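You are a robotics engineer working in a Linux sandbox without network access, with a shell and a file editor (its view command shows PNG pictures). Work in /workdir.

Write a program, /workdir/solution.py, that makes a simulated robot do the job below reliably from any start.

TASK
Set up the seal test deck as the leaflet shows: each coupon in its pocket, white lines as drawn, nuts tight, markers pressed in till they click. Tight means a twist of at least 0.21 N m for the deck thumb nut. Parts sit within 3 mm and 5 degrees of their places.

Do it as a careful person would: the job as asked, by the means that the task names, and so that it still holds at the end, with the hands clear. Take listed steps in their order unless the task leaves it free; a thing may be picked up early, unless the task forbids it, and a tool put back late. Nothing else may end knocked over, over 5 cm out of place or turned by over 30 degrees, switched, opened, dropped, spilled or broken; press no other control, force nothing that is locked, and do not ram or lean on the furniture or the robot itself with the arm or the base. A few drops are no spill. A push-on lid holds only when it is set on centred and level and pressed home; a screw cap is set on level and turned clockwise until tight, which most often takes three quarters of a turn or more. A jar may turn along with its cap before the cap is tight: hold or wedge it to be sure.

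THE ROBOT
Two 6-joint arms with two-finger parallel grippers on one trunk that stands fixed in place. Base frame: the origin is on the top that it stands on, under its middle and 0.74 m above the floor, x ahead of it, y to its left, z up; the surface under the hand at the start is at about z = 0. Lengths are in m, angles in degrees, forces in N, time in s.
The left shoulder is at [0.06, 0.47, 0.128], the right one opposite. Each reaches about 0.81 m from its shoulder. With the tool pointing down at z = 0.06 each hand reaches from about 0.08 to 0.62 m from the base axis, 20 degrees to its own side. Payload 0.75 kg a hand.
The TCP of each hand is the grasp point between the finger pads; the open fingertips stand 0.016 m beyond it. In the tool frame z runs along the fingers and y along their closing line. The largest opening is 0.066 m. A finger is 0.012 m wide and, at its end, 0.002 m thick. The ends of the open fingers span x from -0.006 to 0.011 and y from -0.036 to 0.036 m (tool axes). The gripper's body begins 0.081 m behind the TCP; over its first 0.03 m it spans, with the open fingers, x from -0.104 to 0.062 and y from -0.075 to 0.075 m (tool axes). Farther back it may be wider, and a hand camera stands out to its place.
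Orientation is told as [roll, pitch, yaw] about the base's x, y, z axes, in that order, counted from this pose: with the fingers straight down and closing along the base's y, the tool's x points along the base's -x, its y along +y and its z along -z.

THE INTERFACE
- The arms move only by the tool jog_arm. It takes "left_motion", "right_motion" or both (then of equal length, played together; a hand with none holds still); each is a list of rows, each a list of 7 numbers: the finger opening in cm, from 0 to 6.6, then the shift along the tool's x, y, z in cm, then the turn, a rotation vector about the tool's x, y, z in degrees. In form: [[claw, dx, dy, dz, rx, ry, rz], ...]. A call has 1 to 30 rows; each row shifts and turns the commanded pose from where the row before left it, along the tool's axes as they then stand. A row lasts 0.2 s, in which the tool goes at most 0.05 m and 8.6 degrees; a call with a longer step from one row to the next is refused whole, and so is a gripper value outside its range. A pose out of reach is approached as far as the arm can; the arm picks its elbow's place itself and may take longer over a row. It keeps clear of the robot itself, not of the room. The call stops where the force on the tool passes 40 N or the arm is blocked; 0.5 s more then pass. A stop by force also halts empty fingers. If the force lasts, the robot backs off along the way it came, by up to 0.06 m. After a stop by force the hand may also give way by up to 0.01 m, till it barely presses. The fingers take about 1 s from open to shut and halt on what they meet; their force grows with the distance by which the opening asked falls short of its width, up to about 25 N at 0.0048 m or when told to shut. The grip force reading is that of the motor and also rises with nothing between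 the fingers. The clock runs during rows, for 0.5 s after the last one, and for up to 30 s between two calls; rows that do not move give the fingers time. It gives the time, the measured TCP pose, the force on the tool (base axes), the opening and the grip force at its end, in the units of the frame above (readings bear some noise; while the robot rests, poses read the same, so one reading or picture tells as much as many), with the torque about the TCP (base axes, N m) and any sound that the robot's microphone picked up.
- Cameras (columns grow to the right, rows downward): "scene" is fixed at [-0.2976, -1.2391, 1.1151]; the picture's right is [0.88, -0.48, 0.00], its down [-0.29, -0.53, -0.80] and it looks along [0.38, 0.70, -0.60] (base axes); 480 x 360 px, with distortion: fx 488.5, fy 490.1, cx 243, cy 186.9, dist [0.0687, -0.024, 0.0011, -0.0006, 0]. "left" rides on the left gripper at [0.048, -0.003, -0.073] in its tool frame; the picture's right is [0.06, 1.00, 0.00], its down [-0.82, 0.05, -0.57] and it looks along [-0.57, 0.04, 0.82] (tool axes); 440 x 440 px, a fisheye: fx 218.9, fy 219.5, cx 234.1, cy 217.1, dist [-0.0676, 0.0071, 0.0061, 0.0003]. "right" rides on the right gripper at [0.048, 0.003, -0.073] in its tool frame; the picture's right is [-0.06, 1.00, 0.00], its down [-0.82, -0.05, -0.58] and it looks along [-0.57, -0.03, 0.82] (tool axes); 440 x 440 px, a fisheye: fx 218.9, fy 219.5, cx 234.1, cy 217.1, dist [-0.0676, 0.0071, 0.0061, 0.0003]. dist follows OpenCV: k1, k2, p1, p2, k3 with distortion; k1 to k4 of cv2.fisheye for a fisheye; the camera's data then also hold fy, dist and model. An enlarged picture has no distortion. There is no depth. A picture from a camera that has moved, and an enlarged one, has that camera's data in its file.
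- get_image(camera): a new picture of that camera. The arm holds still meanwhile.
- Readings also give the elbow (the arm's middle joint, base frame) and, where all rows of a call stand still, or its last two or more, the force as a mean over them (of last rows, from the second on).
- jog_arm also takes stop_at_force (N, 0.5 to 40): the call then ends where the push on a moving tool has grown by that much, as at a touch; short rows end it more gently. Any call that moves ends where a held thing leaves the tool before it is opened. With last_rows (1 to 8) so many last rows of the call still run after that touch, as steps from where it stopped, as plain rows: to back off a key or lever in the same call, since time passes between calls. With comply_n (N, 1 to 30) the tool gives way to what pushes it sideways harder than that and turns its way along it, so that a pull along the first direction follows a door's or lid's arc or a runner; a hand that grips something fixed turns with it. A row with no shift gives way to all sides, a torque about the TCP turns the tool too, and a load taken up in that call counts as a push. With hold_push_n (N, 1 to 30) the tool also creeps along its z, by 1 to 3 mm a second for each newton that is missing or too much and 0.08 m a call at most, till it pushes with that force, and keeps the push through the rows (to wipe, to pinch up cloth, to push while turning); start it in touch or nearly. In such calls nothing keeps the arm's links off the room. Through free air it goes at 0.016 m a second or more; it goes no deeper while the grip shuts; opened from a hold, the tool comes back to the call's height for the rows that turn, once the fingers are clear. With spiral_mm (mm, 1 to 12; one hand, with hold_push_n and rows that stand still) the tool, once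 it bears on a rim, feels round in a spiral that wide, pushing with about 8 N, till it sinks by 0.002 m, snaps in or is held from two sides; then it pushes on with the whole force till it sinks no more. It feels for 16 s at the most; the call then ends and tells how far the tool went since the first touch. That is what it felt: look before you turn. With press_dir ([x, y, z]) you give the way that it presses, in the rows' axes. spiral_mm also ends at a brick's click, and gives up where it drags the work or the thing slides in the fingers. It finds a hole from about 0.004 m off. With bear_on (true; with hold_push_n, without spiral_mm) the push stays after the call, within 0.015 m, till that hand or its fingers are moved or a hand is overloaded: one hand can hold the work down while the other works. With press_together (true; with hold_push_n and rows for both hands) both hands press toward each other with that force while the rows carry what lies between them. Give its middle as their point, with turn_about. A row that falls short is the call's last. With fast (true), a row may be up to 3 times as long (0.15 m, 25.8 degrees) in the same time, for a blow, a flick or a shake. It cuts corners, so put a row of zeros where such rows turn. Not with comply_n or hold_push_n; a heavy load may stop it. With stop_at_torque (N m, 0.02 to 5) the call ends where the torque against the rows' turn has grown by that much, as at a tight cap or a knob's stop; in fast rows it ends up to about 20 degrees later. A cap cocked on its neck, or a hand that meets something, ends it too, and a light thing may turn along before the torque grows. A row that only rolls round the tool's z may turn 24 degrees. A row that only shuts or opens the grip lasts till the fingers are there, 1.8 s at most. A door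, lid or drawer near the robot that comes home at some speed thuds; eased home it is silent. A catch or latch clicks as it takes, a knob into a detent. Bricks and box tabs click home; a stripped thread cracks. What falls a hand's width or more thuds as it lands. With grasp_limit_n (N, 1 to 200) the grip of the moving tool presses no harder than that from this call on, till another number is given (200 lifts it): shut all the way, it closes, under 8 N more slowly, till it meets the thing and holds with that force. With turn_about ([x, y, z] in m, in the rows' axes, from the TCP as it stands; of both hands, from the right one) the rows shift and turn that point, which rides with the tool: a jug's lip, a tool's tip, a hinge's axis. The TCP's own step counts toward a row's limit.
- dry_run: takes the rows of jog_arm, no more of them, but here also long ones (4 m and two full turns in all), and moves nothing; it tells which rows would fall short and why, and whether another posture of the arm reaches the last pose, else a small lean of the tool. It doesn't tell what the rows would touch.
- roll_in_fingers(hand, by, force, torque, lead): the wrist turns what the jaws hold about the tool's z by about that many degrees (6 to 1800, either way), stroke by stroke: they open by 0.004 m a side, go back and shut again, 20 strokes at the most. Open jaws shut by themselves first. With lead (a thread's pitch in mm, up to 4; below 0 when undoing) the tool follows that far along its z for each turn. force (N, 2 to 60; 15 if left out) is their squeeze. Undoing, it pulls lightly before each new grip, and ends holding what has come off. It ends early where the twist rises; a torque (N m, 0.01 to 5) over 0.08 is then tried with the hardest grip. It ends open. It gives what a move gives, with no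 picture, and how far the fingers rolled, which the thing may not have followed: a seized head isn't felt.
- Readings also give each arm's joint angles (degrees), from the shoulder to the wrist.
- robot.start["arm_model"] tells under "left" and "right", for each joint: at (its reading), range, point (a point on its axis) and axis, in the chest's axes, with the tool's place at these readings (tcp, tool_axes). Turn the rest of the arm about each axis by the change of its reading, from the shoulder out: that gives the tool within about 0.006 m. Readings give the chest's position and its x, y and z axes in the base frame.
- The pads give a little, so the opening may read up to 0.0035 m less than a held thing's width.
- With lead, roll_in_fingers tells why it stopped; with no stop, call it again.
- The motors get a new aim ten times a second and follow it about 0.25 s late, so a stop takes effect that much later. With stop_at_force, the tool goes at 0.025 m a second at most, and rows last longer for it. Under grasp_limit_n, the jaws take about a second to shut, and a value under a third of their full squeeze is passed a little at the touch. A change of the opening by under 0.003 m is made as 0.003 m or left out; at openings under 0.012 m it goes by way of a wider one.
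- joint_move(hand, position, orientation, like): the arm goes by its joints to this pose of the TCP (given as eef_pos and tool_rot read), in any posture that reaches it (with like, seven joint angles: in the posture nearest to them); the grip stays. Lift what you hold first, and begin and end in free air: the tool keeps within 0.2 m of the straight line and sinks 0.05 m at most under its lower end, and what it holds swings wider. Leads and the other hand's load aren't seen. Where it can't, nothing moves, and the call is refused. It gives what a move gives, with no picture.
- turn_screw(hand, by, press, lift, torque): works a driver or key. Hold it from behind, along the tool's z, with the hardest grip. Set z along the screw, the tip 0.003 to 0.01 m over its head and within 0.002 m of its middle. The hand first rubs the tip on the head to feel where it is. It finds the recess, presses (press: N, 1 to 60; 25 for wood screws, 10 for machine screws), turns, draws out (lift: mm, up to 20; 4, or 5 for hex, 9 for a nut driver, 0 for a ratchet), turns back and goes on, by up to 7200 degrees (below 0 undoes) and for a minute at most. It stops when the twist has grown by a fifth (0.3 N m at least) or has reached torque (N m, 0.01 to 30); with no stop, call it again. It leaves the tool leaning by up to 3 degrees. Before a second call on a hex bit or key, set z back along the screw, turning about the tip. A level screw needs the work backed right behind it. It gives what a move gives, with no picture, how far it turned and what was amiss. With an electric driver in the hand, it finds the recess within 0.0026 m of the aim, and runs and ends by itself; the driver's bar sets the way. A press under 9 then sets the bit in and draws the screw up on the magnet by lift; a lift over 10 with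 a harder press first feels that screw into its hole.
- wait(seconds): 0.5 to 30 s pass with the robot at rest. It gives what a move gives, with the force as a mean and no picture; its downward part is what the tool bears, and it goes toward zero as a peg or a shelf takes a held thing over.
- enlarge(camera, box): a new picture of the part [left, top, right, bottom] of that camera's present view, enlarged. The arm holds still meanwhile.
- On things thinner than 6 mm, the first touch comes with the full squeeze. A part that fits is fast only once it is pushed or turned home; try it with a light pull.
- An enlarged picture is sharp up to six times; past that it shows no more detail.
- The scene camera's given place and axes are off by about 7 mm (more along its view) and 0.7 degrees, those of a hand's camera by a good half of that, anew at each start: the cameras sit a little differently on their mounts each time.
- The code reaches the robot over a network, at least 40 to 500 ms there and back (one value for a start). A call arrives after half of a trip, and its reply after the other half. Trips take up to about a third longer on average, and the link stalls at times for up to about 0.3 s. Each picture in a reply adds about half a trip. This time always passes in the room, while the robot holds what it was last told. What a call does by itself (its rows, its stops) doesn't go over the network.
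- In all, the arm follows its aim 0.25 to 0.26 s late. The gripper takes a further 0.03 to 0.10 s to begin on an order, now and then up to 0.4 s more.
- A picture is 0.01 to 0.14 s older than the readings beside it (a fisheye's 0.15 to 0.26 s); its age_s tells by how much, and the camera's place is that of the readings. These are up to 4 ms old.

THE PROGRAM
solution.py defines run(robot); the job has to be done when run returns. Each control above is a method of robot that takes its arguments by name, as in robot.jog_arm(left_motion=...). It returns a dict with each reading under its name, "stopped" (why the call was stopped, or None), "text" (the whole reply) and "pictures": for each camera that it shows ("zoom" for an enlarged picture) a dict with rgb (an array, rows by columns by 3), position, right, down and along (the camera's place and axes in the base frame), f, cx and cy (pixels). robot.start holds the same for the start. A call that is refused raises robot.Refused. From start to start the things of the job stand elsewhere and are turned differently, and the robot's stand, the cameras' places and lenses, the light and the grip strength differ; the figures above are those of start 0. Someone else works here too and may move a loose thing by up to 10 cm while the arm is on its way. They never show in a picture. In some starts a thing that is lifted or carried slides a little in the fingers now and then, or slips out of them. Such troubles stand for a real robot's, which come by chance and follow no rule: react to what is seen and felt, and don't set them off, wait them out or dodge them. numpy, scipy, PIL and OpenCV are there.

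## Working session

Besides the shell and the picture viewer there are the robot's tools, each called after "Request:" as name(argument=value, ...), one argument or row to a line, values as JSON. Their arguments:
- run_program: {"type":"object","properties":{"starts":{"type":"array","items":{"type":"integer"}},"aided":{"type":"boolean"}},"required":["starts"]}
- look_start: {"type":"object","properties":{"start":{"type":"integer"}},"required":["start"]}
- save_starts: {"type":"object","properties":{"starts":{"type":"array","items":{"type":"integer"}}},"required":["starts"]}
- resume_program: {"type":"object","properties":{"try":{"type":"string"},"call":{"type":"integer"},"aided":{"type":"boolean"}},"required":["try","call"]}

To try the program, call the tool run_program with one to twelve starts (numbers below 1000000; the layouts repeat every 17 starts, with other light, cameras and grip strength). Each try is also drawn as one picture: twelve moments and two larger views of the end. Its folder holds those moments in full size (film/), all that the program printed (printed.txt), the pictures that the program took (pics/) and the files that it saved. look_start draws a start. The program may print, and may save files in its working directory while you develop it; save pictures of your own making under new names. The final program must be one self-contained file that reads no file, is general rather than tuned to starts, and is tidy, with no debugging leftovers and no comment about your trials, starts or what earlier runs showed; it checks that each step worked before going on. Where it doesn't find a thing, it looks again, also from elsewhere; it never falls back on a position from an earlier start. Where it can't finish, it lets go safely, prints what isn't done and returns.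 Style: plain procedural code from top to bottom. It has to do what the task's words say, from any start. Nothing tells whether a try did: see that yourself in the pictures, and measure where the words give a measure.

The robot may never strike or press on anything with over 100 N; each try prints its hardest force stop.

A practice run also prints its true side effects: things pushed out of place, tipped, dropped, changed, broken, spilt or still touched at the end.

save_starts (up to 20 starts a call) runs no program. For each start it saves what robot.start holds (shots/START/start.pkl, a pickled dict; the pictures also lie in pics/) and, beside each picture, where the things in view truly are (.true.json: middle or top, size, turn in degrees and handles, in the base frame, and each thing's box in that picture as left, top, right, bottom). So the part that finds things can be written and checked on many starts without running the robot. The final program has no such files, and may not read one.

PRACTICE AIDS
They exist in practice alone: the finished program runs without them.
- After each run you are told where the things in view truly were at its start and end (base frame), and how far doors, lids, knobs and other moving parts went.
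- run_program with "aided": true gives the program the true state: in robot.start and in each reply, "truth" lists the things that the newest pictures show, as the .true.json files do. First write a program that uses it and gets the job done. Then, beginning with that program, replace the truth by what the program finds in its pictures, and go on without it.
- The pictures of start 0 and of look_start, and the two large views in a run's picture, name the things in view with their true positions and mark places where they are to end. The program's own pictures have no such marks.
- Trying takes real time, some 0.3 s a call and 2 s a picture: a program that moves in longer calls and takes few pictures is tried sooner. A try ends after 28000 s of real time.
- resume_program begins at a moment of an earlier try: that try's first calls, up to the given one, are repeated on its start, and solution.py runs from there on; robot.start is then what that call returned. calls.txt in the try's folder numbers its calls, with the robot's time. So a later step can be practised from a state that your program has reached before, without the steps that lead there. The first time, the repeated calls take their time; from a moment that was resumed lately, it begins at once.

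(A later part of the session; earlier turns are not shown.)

```bash
cd /workdir; cat build.py; cat mk.sh; ls; wc -l src/*.py
```

```text
import sys,re
final='--final' in sys.argv
args=[a for a in sys.argv[1:] if a!='--final']
out=[]
for f in args[1:]:
    if final and f=='z_dev': continue
    t=open('/workdir/src/'+f+'.py').read()
    t=re.sub(r'^from [a-z]_\w+ import \*\n','',t,flags=re.M)
    if final:
        t=re.sub(r'^.*#DEV\n','',t,flags=re.M)
        t=re.sub(r'^    (.*?)  #DEDENT$',r'\1',t,flags=re.M)
        t=re.sub(r'#FINAL ','',t)
    t=re.sub(r'\n{4,}','\n\n\n',t)
    out.append(t.strip('\n')+'\n')
open('/workdir/'+args[0],'w').write('\n\n'.join(out))
#!/bin/bash
# mk.sh [RUN STEP-regex [nth]] : builds solution.py; with arguments, to resume from that saved state
cd /workdir && python3 build.py solution.py a_geom z_dev b_shapes c_vision d_arm e_ways f_calib g_find h_plan i_survey j_move k_fit m_main $X || exit 1
if [ -n "$1" ]; then python3 - "$@" <<'P'
import sys,re,base64,pickle; sys.path.insert(0,'/workdir')
from dev import records
S=[r for r in records('runs/'+sys.argv[1]) if r['kind']=='state' and re.fullmatch(sys.argv[2],r['step'])]
r=S[int(sys.argv[3]) if len(sys.argv)>3 else 0]
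s=open('solution.py').read().replace('RESUME = None','RESUME = %r'%base64.b64encode(pickle.dumps(r)).decode())
open('solution.py','w').write(s); print('resume at call',r['call'],'of',[x['call'] for x in S])
P
fi
python3 -c "import solution"
an1.py
an10.py
an11.py
an12.py
an13.py
an14.py
an2.py
an3.py
an4.py
an5.py
an6.py
an7.py
an8.py
an9.py
build.py
carry.pkl
col.pkl
col.py
col2.py
cov.py
data.pkl
data.py
dev.py
dry.pkl
dryS.pkl
dryT.pkl
ed.py
fin.py
found.pkl
found_keep.pkl
fur.pkl
lg
mk.sh
mont.py
old
pics
plot.py
q1.py
q2.py
ref.pkl
ref.py
runs
shots
showlog.py
sm.py
solution.py
src
start0
sv.py
t1.py
t10.py
t11.py
t12.py
t13.py
t14.py
t15.py
t16.py
t2.py
t3.py
t4.pkl
t4.py
t5.py
t6.py
t7.py
t8.py
t9.py
v
v1.py
v2.py
v3.py
v4.py
v5.py
v6.py
    95 src/a_geom.py
   142 src/b_shapes.py
   179 src/c_vision.py
   191 src/d_arm.py
   116 src/e_ways.py
   166 src/f_calib.py
   224 src/g_find.py
   135 src/h_plan.py
   136 src/i_survey.py
   179 src/j_move.py
   244 src/k_fit.py
    82 src/m_main.py
    55 src/x_collect.py
    23 src/x_sysid.py
    32 src/x_try.py
    56 src/z_dev.py
  2055 total
```

```bash
cd /workdir; export OMP_NUM_THREADS=1 OPENBLAS_NUM_THREADS=1; python3 sm.py 032 | cut -c200-700; cp solution.py old/solution_dev_032.py; cp -r src old/src_1540; python3 build.py --final final.py a_geom z_dev b_shapes c_vision d_arm e_ways f_calib g_find h_plan i_survey j_move k_fit m_main; wc final.py; sed -n 1,420p final.py
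```

```text
u spiral@304 (1.1 0.7 0.3) |bar:R2 (0.8 1.2 0.1) |nut:L1 spiral@369 r95 7r r225 t32 t30 t36 t38 |nut:L>10 |nut:R1 r179 7r r51 t33 t36 t33 t30 |mark:L31 DECK MOVED [-5.3  1.4  0. ] -0.0@682 HOLD0.37/1/0@682 p12 p16 p20 p24 p28 p12 p16 *snap* p20 |mark:L>12 |mark:R37 p12 *snap* p16 wall 1139 
0.7 0.9) |cone:L20 spiral@300 (0.9 0.5 0.7) |bar:R10 (2.8 0.6 0.5) |nut:L3 r95 7r r132 t18 t26 t24 t28 t28 t33 |nut:L>19 STOP LEFT STOPPED IN ROW 6 (LEFT HAND): @528 LOST NUT [0.366 0.356 0.104] 0.0@528 FIND@577 |nut:L>35 |nut:R1 r189 7r r40 t30 t30 t34 t35 |mark:L35 p12 *snap* p16 |mark:L>12 |mark:R37 DECK MOVED [ 4.2 -0.7  0. ] -0.6@805 DECK MOVED [-3.8  1.4  0. ] 0.9@807 spiral@816 *snap* p12 wall 1259 
0.5) |cone:L29 (-4.1 1.1 2.0) |bar:R10 (1.3 0.7 0.2) |nut:L6 spiral@357 r102 7r r125 t17 t19 t22 t25 t22 t20 t22 t24 |nut:L>10 |nut:R0 r194 7r r38 t30 t22 t29 t25 |mark:L30 p12 *snap* p16 |mark:L>10 |mark:R36 HOLD0.43/1/0@774 p12 *snap* p16 wall 1290 
 0.7 0.4) |cone:L>10 |cone:R0 (-2.4 1.0 1.5) |bar:R1 (3.2 1.8 0.5) |nut:L1 r98 7r r124 t30 t33 t33 t34 |nut:L>10 |nut:R0 spiral@548 r182 7r r94 t33 t31 t35 t37 |mark:L30 p12 *snap* p16 |mark:L>10 |mark:R42 p12 *snap* p16 wall 1139 
cone:L10 (0.9 0.6 0.5) |bar:R20 u (0.2 0.7 0.0) |nut:L3 r90 7r r167 t29 t28 t25 t30 |nut:L>11 |nut:R1 DECK MOVED [-2.3  0.9  0. ] 1.0@536 r182 7r r52 t21 t23 t22 t22 t22 t22 t25 t20 |mark:L34 p12 *snap* p16 |mark:L>18 |mark:R30 p12 p16 *snap* p20 wall 1235 
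R0 (-0.5 0.3 0.8) |cone:L30 HOLD0.68/4/0@298 spiral@311 (-0.5 0.0 1.2) |bar:R11 (3.6 1.2 0.6) |nut:L2 r97 7r r149 t22 t30 t22 t24 |nut:L>26 |nut:R1 r190 7r r39 t27 t34 t39 t30 |mark:L33 HOLD0.61/5/1@669 spiral@679 p12 *snap* p16 |mark:L>11 |mark:R31 p12 *snap* p16 wall 1242 
.6) |bar:R2 u (0.8 1.0 0.1) |nut:L3 r97 7r r134 t25 t31 t30 t26 |nut:L>20 |nut:R>54 |nut:R0 r184 7r r40 t35 t30 t31 t32 |mark:L42 HOLD0.61/6/4@690 *snap* spiral@697 |mark:L>12 |mark:R37 spiral@755 *snap* p12 wall 1274 
dg:R20 (-2.2 1.3 1.0) |cone:L1 (-2.3 0.1 2.5) |bar:R>11 |bar:R21 u (1.7 0.3 1.7) |nut:L0 |nut:L5 spiral@436 r87 7r r159 t27 t33 t31 t40 |nut:L>0 |nut:R0 |nut:R0 spiral@630 r182 7r r47 t29 t36 t33 t30 |mark:L31 p12 *snap* p16 |mark:L>12 |mark:R31 p12 *snap* p16 wall 1277 
 (0.3 0.4 0.3) |cone:L20 (0.8 0.3 1.1) |bar:R0 (-0.1 0.8 1.1) |nut:L12 r96 7r r148 t24 t32 t32 t26 |nut:L>9 |nut:R1 |nut:R17 |nut:R0 DECK MOVED [-3.  3.  0.] 1.2@543 r187 7r r43 t24 t23 t31 t34 |mark:L33 p12 *snap* p16 |mark:L>10 |mark:R36 p12 p16 p20 *snap* p24 wall 1202 
 1848 12518 90779 final.py
"""Sets up the seal test deck as its leaflet shows: coupons, clamp bar, thumb nuts, markers.

Both hands first look at the deck from many sides, which gives its pose and the errors of the joints and cameras, and
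then look the table over for the parts. Things are measured by fitting the edges of their shapes to the pictures.
Each part is looked at again before it is gripped, set down and gripped anew where one grasp won't do, lined up with
the deck in a picture of both, fitted by feel, and checked before the next one is fetched.

A pose is a 4 x 4 matrix in the base frame. The state is kept in plain dicts:
  arm    its readings, its measured errors and what it holds
  part   its model, its pose T (None while that isn't known) and whether it is done
  world  the poses of the deck and the furniture, and the parts
"""
import re

import cv2
import numpy as np
from scipy.spatial import ConvexHull
from scipy.spatial.transform import Rotation

HANDS = ("left", "right")
EX, EY, EZ = np.eye(3)
TOOL_DOWN = np.diag([-1.0, 1.0, -1.0])
MM = 0.001


# ---------------------------------------------------------------- poses

def unit(v):
    v = np.asarray(v, float)
    return v / np.maximum(np.linalg.norm(v, axis=-1, keepdims=True), 1e-12)


def expm(w):
    return cv2.Rodrigues(np.asarray(w, float).reshape(3, 1))[0]


def logm(R):
    return cv2.Rodrigues(np.ascontiguousarray(R))[0].ravel()


def rot(axis, degrees):
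    return expm(np.multiply(axis, np.radians(degrees) / np.linalg.norm(axis)))


def pose(R=np.eye(3), p=(0, 0, 0)):
    T = np.eye(4)
    T[:3, :3], T[:3, 3] = R, p
    return T


def inv(T):
    return pose(T[:3, :3].T, -T[:3, :3].T @ T[:3, 3])


def apply(T, points):
    return np.asarray(points) @ T[:3, :3].T + T[:3, 3]


def shifted(T, d):
    return pose(T[:3, :3], T[:3, 3] + d)


def nudged(T, d):
    """T shifted by d[:3] and turned about its own origin by the rotation vector d[3:]."""
    return pose(expm(d[3:]) @ T[:3, :3], T[:3, 3] + d[:3])


def gap(A, B):
    """The nudge that takes A to B."""
    return np.r_[B[:3, 3] - A[:3, 3], logm(B[:3, :3] @ A[:3, :3].T)]


def angle(a, b):
    return np.degrees(np.arccos(np.clip(unit(a) @ unit(b), -1, 1)))


def swing(a, b):
    """The smallest rotation that takes direction a to direction b."""
    axis = np.cross(a, b)
    if np.linalg.norm(axis) < 1e-9:
        axis = np.cross(a, [0.3, 0.5, 0.8])
    return rot(axis, angle(a, b))


def heading(v):
    return np.degrees(np.arctan2(v[1], v[0]))


def wrap(degrees, period=360):
    return (degrees + period / 2) % period - period / 2


def tool_axes(yaw, lean=0.0):
    """Fingers down with the camera looking toward yaw; a positive lean points them that way too."""
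    return rot(EZ, yaw) @ rot(EY, -lean) @ TOOL_DOWN


# ---------------------------------------------------------------- shapes (mm)

def prism(outline, z0, z1):
    return np.array([(x, y, z) for x, y in outline for z in (z0, z1)], float)


def rect(hx, hy, z, x=0, y=0):
    return [(x - hx, y - hy, z), (x + hx, y - hy, z), (x + hx, y + hy, z), (x - hx, y + hy, z)]


def box(hx, hy, z0, z1, x=0, y=0):
    return np.array(rect(hx, hy, z0, x, y) + rect(hx, hy, z1, x, y), float)


def extrude(profile, half):
    return np.array([(x, y, z) for x, z in profile for y in (-half, half)], float)


def lathe(profile, x=0, y=0, n=28):
    a = np.arange(n) * 2 * np.pi / n
    return np.vstack([np.c_[x + r * np.cos(a), y + r * np.sin(a), np.full(n, z)] for r, z in profile])


def arc(r, z, first, last, n=9):
    return [(r * np.cos(a), z + r * np.sin(a)) for a in np.radians(np.linspace(first, last, n))]


def rounded(hx, hy, r):
    return [(sx * (hx - r) + x, sy * (hy - r) + y)
            for k, (sx, sy) in enumerate([(1, 1), (-1, 1), (-1, -1), (1, -1)]) for x, y in arc(r, 0, 90 * k, 90 * k + 90, 5)]


def strokes(a, b, n1, n2, sharp, spacing):
    """Samples of one edge: place, direction, the normals of its two faces, whether it is a crease, weight."""
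    length = np.linalg.norm(b - a)
    n = max(1, int(round(length / spacing)))
    places = a + (np.arange(n)[:, None] + 0.5) / n * (b - a)
    return np.c_[places * MM, np.tile(np.r_[unit(b - a), n1, n2, sharp, length / n / spacing], (n, 1))]


def shape(solids, drawings=(), spacing=2.0, **more):
    """A model made of convex solids (lists of corners) and of closed lines drawn on them (corners, normal)."""
    edges, planes = [], []
    for corners in solids:
        hull = ConvexHull(corners)
        planes.append(np.unique(np.round(hull.equations, 6), axis=0) * [1, 1, 1, MM])
        for i, j in zip(*np.nonzero(hull.neighbors > np.arange(len(hull.neighbors))[:, None])):
            n1, n2 = hull.equations[i, :3], hull.equations[hull.neighbors[i, j], :3]
            if n1 @ n2 < 0.99999:
                edges.append(strokes(*corners[np.delete(hull.simplices[i], j)], n1, n2, n1 @ n2 < 0.88, spacing))
    for corners, normal in drawings:
        corners = np.array(corners, float)
        edges += [strokes(a, b, normal, normal, True, spacing) for a, b in zip(corners, np.roll(corners, 1, 0))]
    return dict(edges=np.vstack(edges), planes=planes, solids=[s * MM for s in solids], **more)


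def resting_normals(corners, centre, turns):
    """The directions that point down when a thing lies on a face of its hull, one for each way of lying."""
    eq = ConvexHull(corners).equations
    heights = -(eq[:, :3] @ centre + eq[:, 3])
    feet = centre + eq[:, :3] * heights[:, None]
    found = []
    for k in np.argsort(heights):
        like = [rot(EZ, turn) @ eq[k, :3] for turn in np.arange(0, 360, 360 / (turns or 24))]
        if (eq[:, :3] @ feet[k] + eq[:, 3]).max() < 0.01 and all(angle(a, b) > 30 for a in like for b in found):
            found.append(eq[k, :3])
    return found


def loose_part(kind, colour, turns, height, solids, drawings=(), spacing=2.0, white=()):
    """A part's model. It looks alike in so many turns about its z (0: in all); height is that of its centre of mass."""
    corners = np.vstack(solids)
    patches = solids[2:] if kind == "marker" else [outline for outline, _ in drawings if kind == "coupon"]
    return shape(solids, drawings, spacing, kind=kind, colour=colour, turns=turns, middle=EZ * height * MM,
                 hull=corners[ConvexHull(corners).vertices] * MM, rests=resting_normals(corners, EZ * height, turns),
                 white=np.reshape(white, (-1, 3)) * MM, white_patches=[np.array(patch) * MM for patch in patches])


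def coupon(colour, turns, body, line=None):
    """A coupon; line gives x and z of both sides of its white line."""
    solids = [box(23, 23, 0.3, 7.3)] + body
    if line is None:
        return loose_part("coupon", colour, turns, 13, solids)
    x0, z0, x1, z1 = line
    outline = [(x0, -17, z0), (x1, -17, z1), (x1, 17, z1), (x0, 17, z0)]
    return loose_part("coupon", colour, turns, 14, solids, [(outline, unit([z0 - z1, 0, x1 - x0]))],
                      white=[((x0 + x1) / 2, y, (z0 + z1) / 2) for y in range(-14, 15, 4)])


def profiled(profile):
    return extrude([(-17, 7.3), (17, 7.3)] + profile, 17)


def ring(r, z, normal, x=0, y=0):
    return lathe([(r, z)], x, y, 16), normal


MODELS = dict(
    ramp=coupon("red", 1, [profiled([(17, 39.6), (-17, 19.75)])], (12.5, 37.4, 16.5, 39.7)),
    dome=coupon("green", 4, [box(17, 17, 7.3, 19.3), lathe(arc(17, 19, 4, 89))]),
    barrel=coupon("yellow", 2, [profiled(arc(17, 20, 0, 180, 15))], (-2.25, 37.3, 2.25, 37.3)),
    step=coupon("purple", 1, [box(17, 17, 7.3, 23.6), box(8.5, 17, 23.6, 38, 8.5)], (11.5, 38.3, 16.25, 38.3)),
    flat=coupon("white", 4, [box(17, 17, 7.3, 30)]),
    groove=coupon("blue", 2, [extrude([(0, 7.3), (x, 7.3), (x, 36), (0, 22)], 17) for x in (17, -17)],
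                  (-2.2, 24.3, 2.2, 24.3)),
    ridge=coupon("orange", 2, [profiled([(17, 24), (0, 38), (-17, 24)])], (-2.2, 38.4, 2.2, 38.4)),
    cone=coupon("pink", 4, [box(17, 17, 7.3, 19.5), lathe([(17, 19.5), (3, 38)])]),
    nut=loose_part("nut", "brass", 0, 18, [lathe([(8.1, 0), (8.1, 16)]), lathe([(14.1, 16), (14.1, 27)])],
                   [ring(4.3, 26.2, EZ), ring(5.2, 27, EZ), ring(4.3, 0.8, -EZ), ring(5.2, 0, -EZ)], 1.5),
    marker=loose_part("marker", "black", 0, 30,
                      [lathe([(6.9, 7), (6.9, 34.6), (3.3, 41.5)]), lathe([(2.9, 0), (3.7, 1.5), (3.7, 7)], n=20),
                       lathe(arc(9.4, 48, -89, 89, 15))], (), 1.5, box(3, 3, 46, 52)),
    bar=loose_part("bar", "black", 2, 11, [prism(rounded(157, 15, 6), 0, 10), box(25, 6.7, 10, 52)], (), 3.0))

# The bar's long edges say nothing of where it lies lengthwise, so they weigh less than its ends and its grip.
for edge in MODELS["bar"]["edges"]:
    edge[13] *= 0.3 if abs(edge[3]) > 0.99 and edge[2] < 0.0125 else 2

# The deck's frame has x away from its label and y to the left.
DECK_FEET, DECK_TOP, POCKET_FLOOR = 2, 18, 10
POCKETS = [(x, y) for x in (34, -34) for y in (87, 29, -29, -87)]
STUDS = [(0, 142), (0, -142)]
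MARKER_HOLES = [(54, 142), (-54, -142)]
LABEL_X = -69
HOLE_RIMS = [ring(r, z, EZ, x, y) for x, y in MARKER_HOLES for r, z in ((5.3, DECK_TOP), (4.4, 17.1))]
HOLES = shape([], HOLE_RIMS, 1.0)
DECK = shape([prism(rounded(78, 165, 6.5), -DECK_FEET, 17.7)] + [lathe([(4, 18), (4, 38), (3, 39)], x, y, 16) for x, y in STUDS],
             [(rect(6, 55, 18.3, LABEL_X), EZ)]
             + [(rect(h, h, z, x, y), EZ) for x, y in POCKETS for h, z in ((24.6, DECK_TOP), (23.4, 16.8), (23.4, POCKET_FLOOR))]
             + HOLE_RIMS, 3.0, kind="deck")

FURNITURE = dict(
    left_board=shape([box(130, 120, 0, 8)] + [lathe([(10, 8), (10, 22)], x, -84.5, 12) for x in (61, -39.5)]
                     + [lathe([(4, 8), (4, 17)], -80, y, 8) for y in (1, 72)], (), 6),
    right_board=shape([box(130, 120, 0, 8), box(90, 9, 8, 16, 0, -85)], (), 6),
    hose_board=shape([box(153, 107, 0, 8), box(134, 86, 8, 21, 7, -8)], (), 6),
    tote=shape([np.array(rect(146, 103.5, 0) + rect(150, 107.5, 90))], [(rect(146, 103.5, 90), EZ)], 6),
    leaflet=shape([np.array(rect(96.5, 210, 0) + rect(1, 210, 265))], (), 6))

# A finger in the tool frame, section by section: z, least and greatest x, inner and outer face from half the opening.
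FINGER = np.array([[16, -1.5, 8.4, 0, 1.4], [-35.15, -19.4, 18.9, 4.84, 23.1], [-46, -30, 30, 5, 32], [-68, -22, 22, 0, 34]])


# ---------------------------------------------------------------- pictures

def camera_pose(p):
    return pose(Rotation.from_matrix(np.c_[p["right"], p["down"], p["along"]]).as_matrix(), p["position"])


def prepared(p, grey=0):
    """A picture with its lens, its gradients, its tints as against grey and the mask of its usable pixels."""
    pic = dict(rgb=p["rgb"], f=np.array([p["f"], p.get("fy", p["f"])]), c=np.array([p["cx"], p["cy"]]),
               k=p["dist"] if p.get("model") == "fisheye" else None, T=camera_pose(p))
    img = cv2.GaussianBlur(np.log(pic["rgb"].astype(np.float32) + 20), (0, 0), 0.8)
    pic["gx"], pic["gy"] = (cv2.Sobel(img, cv2.CV_32F, a, 1 - a, scale=1 / 8) for a in (1, 0))
    r, g, b = np.log(cv2.GaussianBlur(pic["rgb"].astype(np.float32), (0, 0), 0.8) + 4).transpose(2, 0, 1)
    pic["tint"] = np.dstack([r - g, b - g, (r + g + b) / 3]) - np.float32(grey)
    pic["free"] = np.full(img.shape[:2], pic["k"] is None, np.uint8)
    if pic["k"] is not None:
        cv2.circle(pic["free"], tuple(int(x) for x in pic["c"]), 218, 1, -1)
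    pic["noise"] = float(np.percentile(np.linalg.norm(pic["gx"], axis=2)[pic["free"] > 0], 35))
    return pic


def project(pic, points):
    X = apply(inv(pic["T"]), points)
    if pic["k"] is None:
        return X[..., :2] / np.maximum(X[..., 2:], 1e-3) * pic["f"] + pic["c"]
    r = np.maximum(np.linalg.norm(X[..., :2], axis=-1, keepdims=True), 1e-9)
    t = np.minimum(np.arctan2(r, X[..., 2:]), 1.5)
    return X[..., :2] / r * t * np.polyval(np.r_[pic["k"][::-1], 1], t * t) * pic["f"] + pic["c"]


def rays(pic, uv):
    m = (np.asarray(uv, float) - pic["c"]) / pic["f"]
    if pic["k"] is not None:
        r = np.maximum(np.linalg.norm(m, axis=-1, keepdims=True), 1e-9)
        t = np.linspace(0, 1.5, 400)
        m = m / r * np.tan(np.interp(r, t * np.polyval(np.r_[pic["k"][::-1], 1], t * t), t))
    return unit(np.concatenate([m, np.ones_like(m[..., :1])], -1)) @ pic["T"][:3, :3].T


def on_plane(pic, uv, z):
    d = rays(pic, uv)
    return pic["T"][:3, 3] + d * (z - pic["T"][2, 3]) / np.minimum(d[..., 2:], -1e-3)


def sample(img, uv):
    grid = uv.reshape(len(uv), -1, 2).astype(np.float32)
    return cv2.remap(img, grid[..., 0], grid[..., 1], cv2.INTER_LINEAR).reshape(uv.shape[:-1] + img.shape[2:])


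def silhouette(pic, solids, T, grow=0):
    """Mask of the pixels that convex solids cover."""
    mask = np.zeros(pic["free"].shape, np.uint8)
    for corners in solids:
        outline = cv2.convexHull(np.round(project(pic, apply(T, corners)).clip(-5000, 5000) * 8).astype(np.int32))
        cv2.fillConvexPoly(mask, outline, 1, shift=3)
    return cv2.dilate(mask, np.ones((2 * grow + 1, 2 * grow + 1))) if grow else mask


def finger_section(z, opening, side):
    x0, x1, inner, outer = (np.interp(-z, -FINGER[:, 0], FINGER[:, k]) for k in range(1, 5))
    return [(x, side * (opening / 2 + y * MM) / MM, z) for x in np.linspace(x0, x1, 5) for y in (inner, outer)]


def mask_hand(pic, T, opening):
    """Takes the fingers and their rail, with the tool at pose T, out of a picture's usable pixels."""
    levels = np.linspace(16, -68, 13)
    solids = [np.array(finger_section(a, opening, side) + finger_section(b, opening, side)) * MM
              for side in (1, -1) for a, b in zip(levels, levels[1:])]
    solids += [box(21, 8, -80, -64, 0, y) * MM for y in range(-72, 73, 16)]
    ahead = [s for s in solids if apply(inv(pic["T"]) @ T, s)[:, 2].min() > 0.004]
    pic["free"][silhouette(pic, ahead, T, 2 + int(pic["f"][0] / 160)) > 0] = 0


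def hidden(points, eye, planes, slack):
    """Which points lie behind or inside any of the convex solids, seen from eye."""
    out = np.zeros(len(points), bool)
    for eq in planes:
        a, b = points @ eq[:, :3].T + eq[:, 3] + slack, eq[:, :3] @ eye + eq[:, 3] + slack
        t = a / np.where(np.abs(a - b) < 1e-12, 1e-12, a - b)
        out |= np.where(a > b, t, 0).max(1).clip(0) < np.where(a <= b, t, 1).min(1).clip(None, 1)
    return out


def hidden_in_deck(points, eye):
    """Which points of the deck its top hides: those low in a pocket that aren't seen through the mouth."""
    x, y, _ = (points + (eye - points) * ((DECK_TOP * MM - points[:, 2:]) / (eye[2] - points[:, 2:]))).T / MM
    through = np.any([(np.abs(x - px) < 24.6) & (np.abs(y - py) < 24.6) for px, py in POCKETS], 0)
    return (np.abs(points[:, 2] - POCKET_FLOOR * MM) < 0.005) & ~through


def visible_edges(model, T, pic, cover=()):
    """The model's edge samples that show in a picture; cover lists (model, pose) of things that may hide them."""
    E = model["edges"]
    eye = apply(inv(T), pic["T"][:3, 3])
    front = [((eye - E[:, :3]) * E[:, k:k + 3]).sum(1) > 0 for k in (6, 9)]
    E = E[np.where(E[:, 12] > 0, front[0] | front[1], front[0] != front[1])]
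    if len(E):
        uv = project(pic, apply(T, E[:, :3]))
        E = E[(sample(pic["free"], uv) > 0) & (np.minimum(uv, pic["free"].shape[::-1] - uv).min(1) > 4)]
    if model is DECK:
        E = E[~hidden_in_deck(E[:, :3], eye) & ~hidden(E[:, :3], eye, model["planes"][1:], 0.0003)]
    else:
        E = E[~hidden(E[:, :3], eye, model["planes"], 0.0003)]
    for other, place in cover:
        E = E[~hidden(apply(inv(place) @ T, E[:, :3]), apply(inv(place), pic["T"][:3, 3]), other["planes"], -0.001)]
    return E


def coloured(model, T, pic):
    """Mask of the pixels that should have a part's own colour."""
    mask = silhouette(pic, model["solids"][:1 if model["kind"] == "marker" else None], T)
    if len(model["white"]) and not hidden(model["white"], apply(inv(T), pic["T"][:3, 3]), model["planes"], 0.0005).all():
        mask[silhouette(pic, model["white_patches"], T) > 0] = 0
    return mask


def edge_peaks(pic, uv, normal, reach, mask=None):
    """Offsets and strengths of the picture's edges along each normal; weaker where their sides don't agree with the mask."""
    steps = np.arange(-reach, reach + 1.0)
    tangent = normal[:, ::-1] * [-1, 1]
    line = uv[:, None] + steps[None, :, None] * normal[:, None]
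    gx, gy = (sum(sample(pic[g], line + k * tangent[:, None]) for k in (-1.5, 0, 1.5)) / 3 for g in ("gx", "gy"))
    nx, ny = normal[:, None, None, 0], normal[:, None, None, 1]
    across, along = np.linalg.norm(gx * nx + gy * ny, axis=2), np.linalg.norm(gy * nx - gx * ny, axis=2)
    a, b, c = across[:, :-2], across[:, 1:-1], across[:, 2:]
    peak = (b > a) & (b >= c) & (sample(pic["free"], line)[:, 1:-1] > 0)
    offset = steps[1:-1] + np.where(peak, 0.5 * (a - c) / np.minimum(a - 2 * b + c, -1e-9), 0)
    strength = np.where(peak, b - 1.5 * along[:, 1:-1] - 1.5 * pic["noise"], 0).clip(0)
    strength /= strength + 0.02
    if mask is not None:
        side = normal * (2.2 if pic["k"] is not None else 3.5)
        expected = [sample(mask.astype(np.float32), uv + s * side)[:, None] for s in (1, -1)]
        observed = [sample(pic["like"], line[:, 1:-1] + s * side[:, None]) for s in (1, -1)]
        change = ((observed[0] - observed[1]) * (expected[0] - expected[1])).clip(0)
        strength = np.where(peak, np.maximum(strength, change), 0)
        strength *= 1 - pic["trust"] * np.maximum(*[np.abs(e - o) for e, o in zip(expected, observed)])
    best = np.argsort(-strength, 1)[:, :5]
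    return np.take_along_axis(offset, best, 1), np.take_along_axis(strength, best, 1)


def belief(mm, degrees):
    """Information matrix of a pose that is known to so many mm and degrees (one number, or one for each axis)."""
    return np.diag(np.r_[np.ones(3) * mm * MM, np.radians(np.ones(3) * degrees)] ** -2.0)


def fit(model, T, pics, widths, prior, cover=(), anchor=None):
    """Fits a model's edges to pictures, looking so many pixels wide in turn. Gives pose, score and information."""
    anchor = T if anchor is None else anchor
    score, H = 0.0, prior
    for width in widths:
        views = []
        for pic in pics:
            E = visible_edges(model, T, pic, cover)
            if len(E) > 5:
                P = apply(T, E[:, :3])
                uv = project(pic, P)
                D = np.stack([project(pic, P + 1e-5 * e) - uv for e in np.eye(3)], 2) / 1e-5
                tangent = np.einsum("nij,nj->ni", D, E[:, 3:6] @ T[:3, :3].T)
                weight = E[:, 13] * np.linalg.norm(tangent, axis=1) / np.linalg.norm(D, axis=(1, 2)) * 1.41
                normal = unit(tangent)[:, ::-1] * [1, -1]
                g = np.einsum("ni,nij->nj", normal, D)
                mask = coloured(model, T, pic) if "like" in pic else None
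                offset, strength = edge_peaks(pic, uv, normal, int(2.5 * width + 3), mask)
                views.append((pic, E[:, :3], uv, normal, weight, np.c_[g, np.cross(P - T[:3, 3], g)], offset, strength))
        if not views:
            return T, 0.0, prior
        for _ in range(4):
            H, b, found, total = prior.copy(), prior @ gap(T, anchor), 0.0, 0.0
            for pic, P, uv, normal, weight, J, offset, strength in views:
                miss = offset - ((project(pic, apply(T, P)) - uv) * normal).sum(1)[:, None]
                like = strength * np.exp(-0.5 * (miss / width) ** 2)
                share = like ** 2 / ((like ** 2).sum(1, keepdims=True) + 0.03) * weight[:, None] / (4 * width ** 2)
                H += J.T @ (J * share.sum(1)[:, None])
                b += J.T @ (share * miss).sum(1)
                found, total = found + like.max(1) @ weight, total + weight.sum()
            T, score = nudged(T, np.linalg.solve(H, b)), found / (total + 5)
    return T, score, H


# ---------------------------------------------------------------- the arms
```

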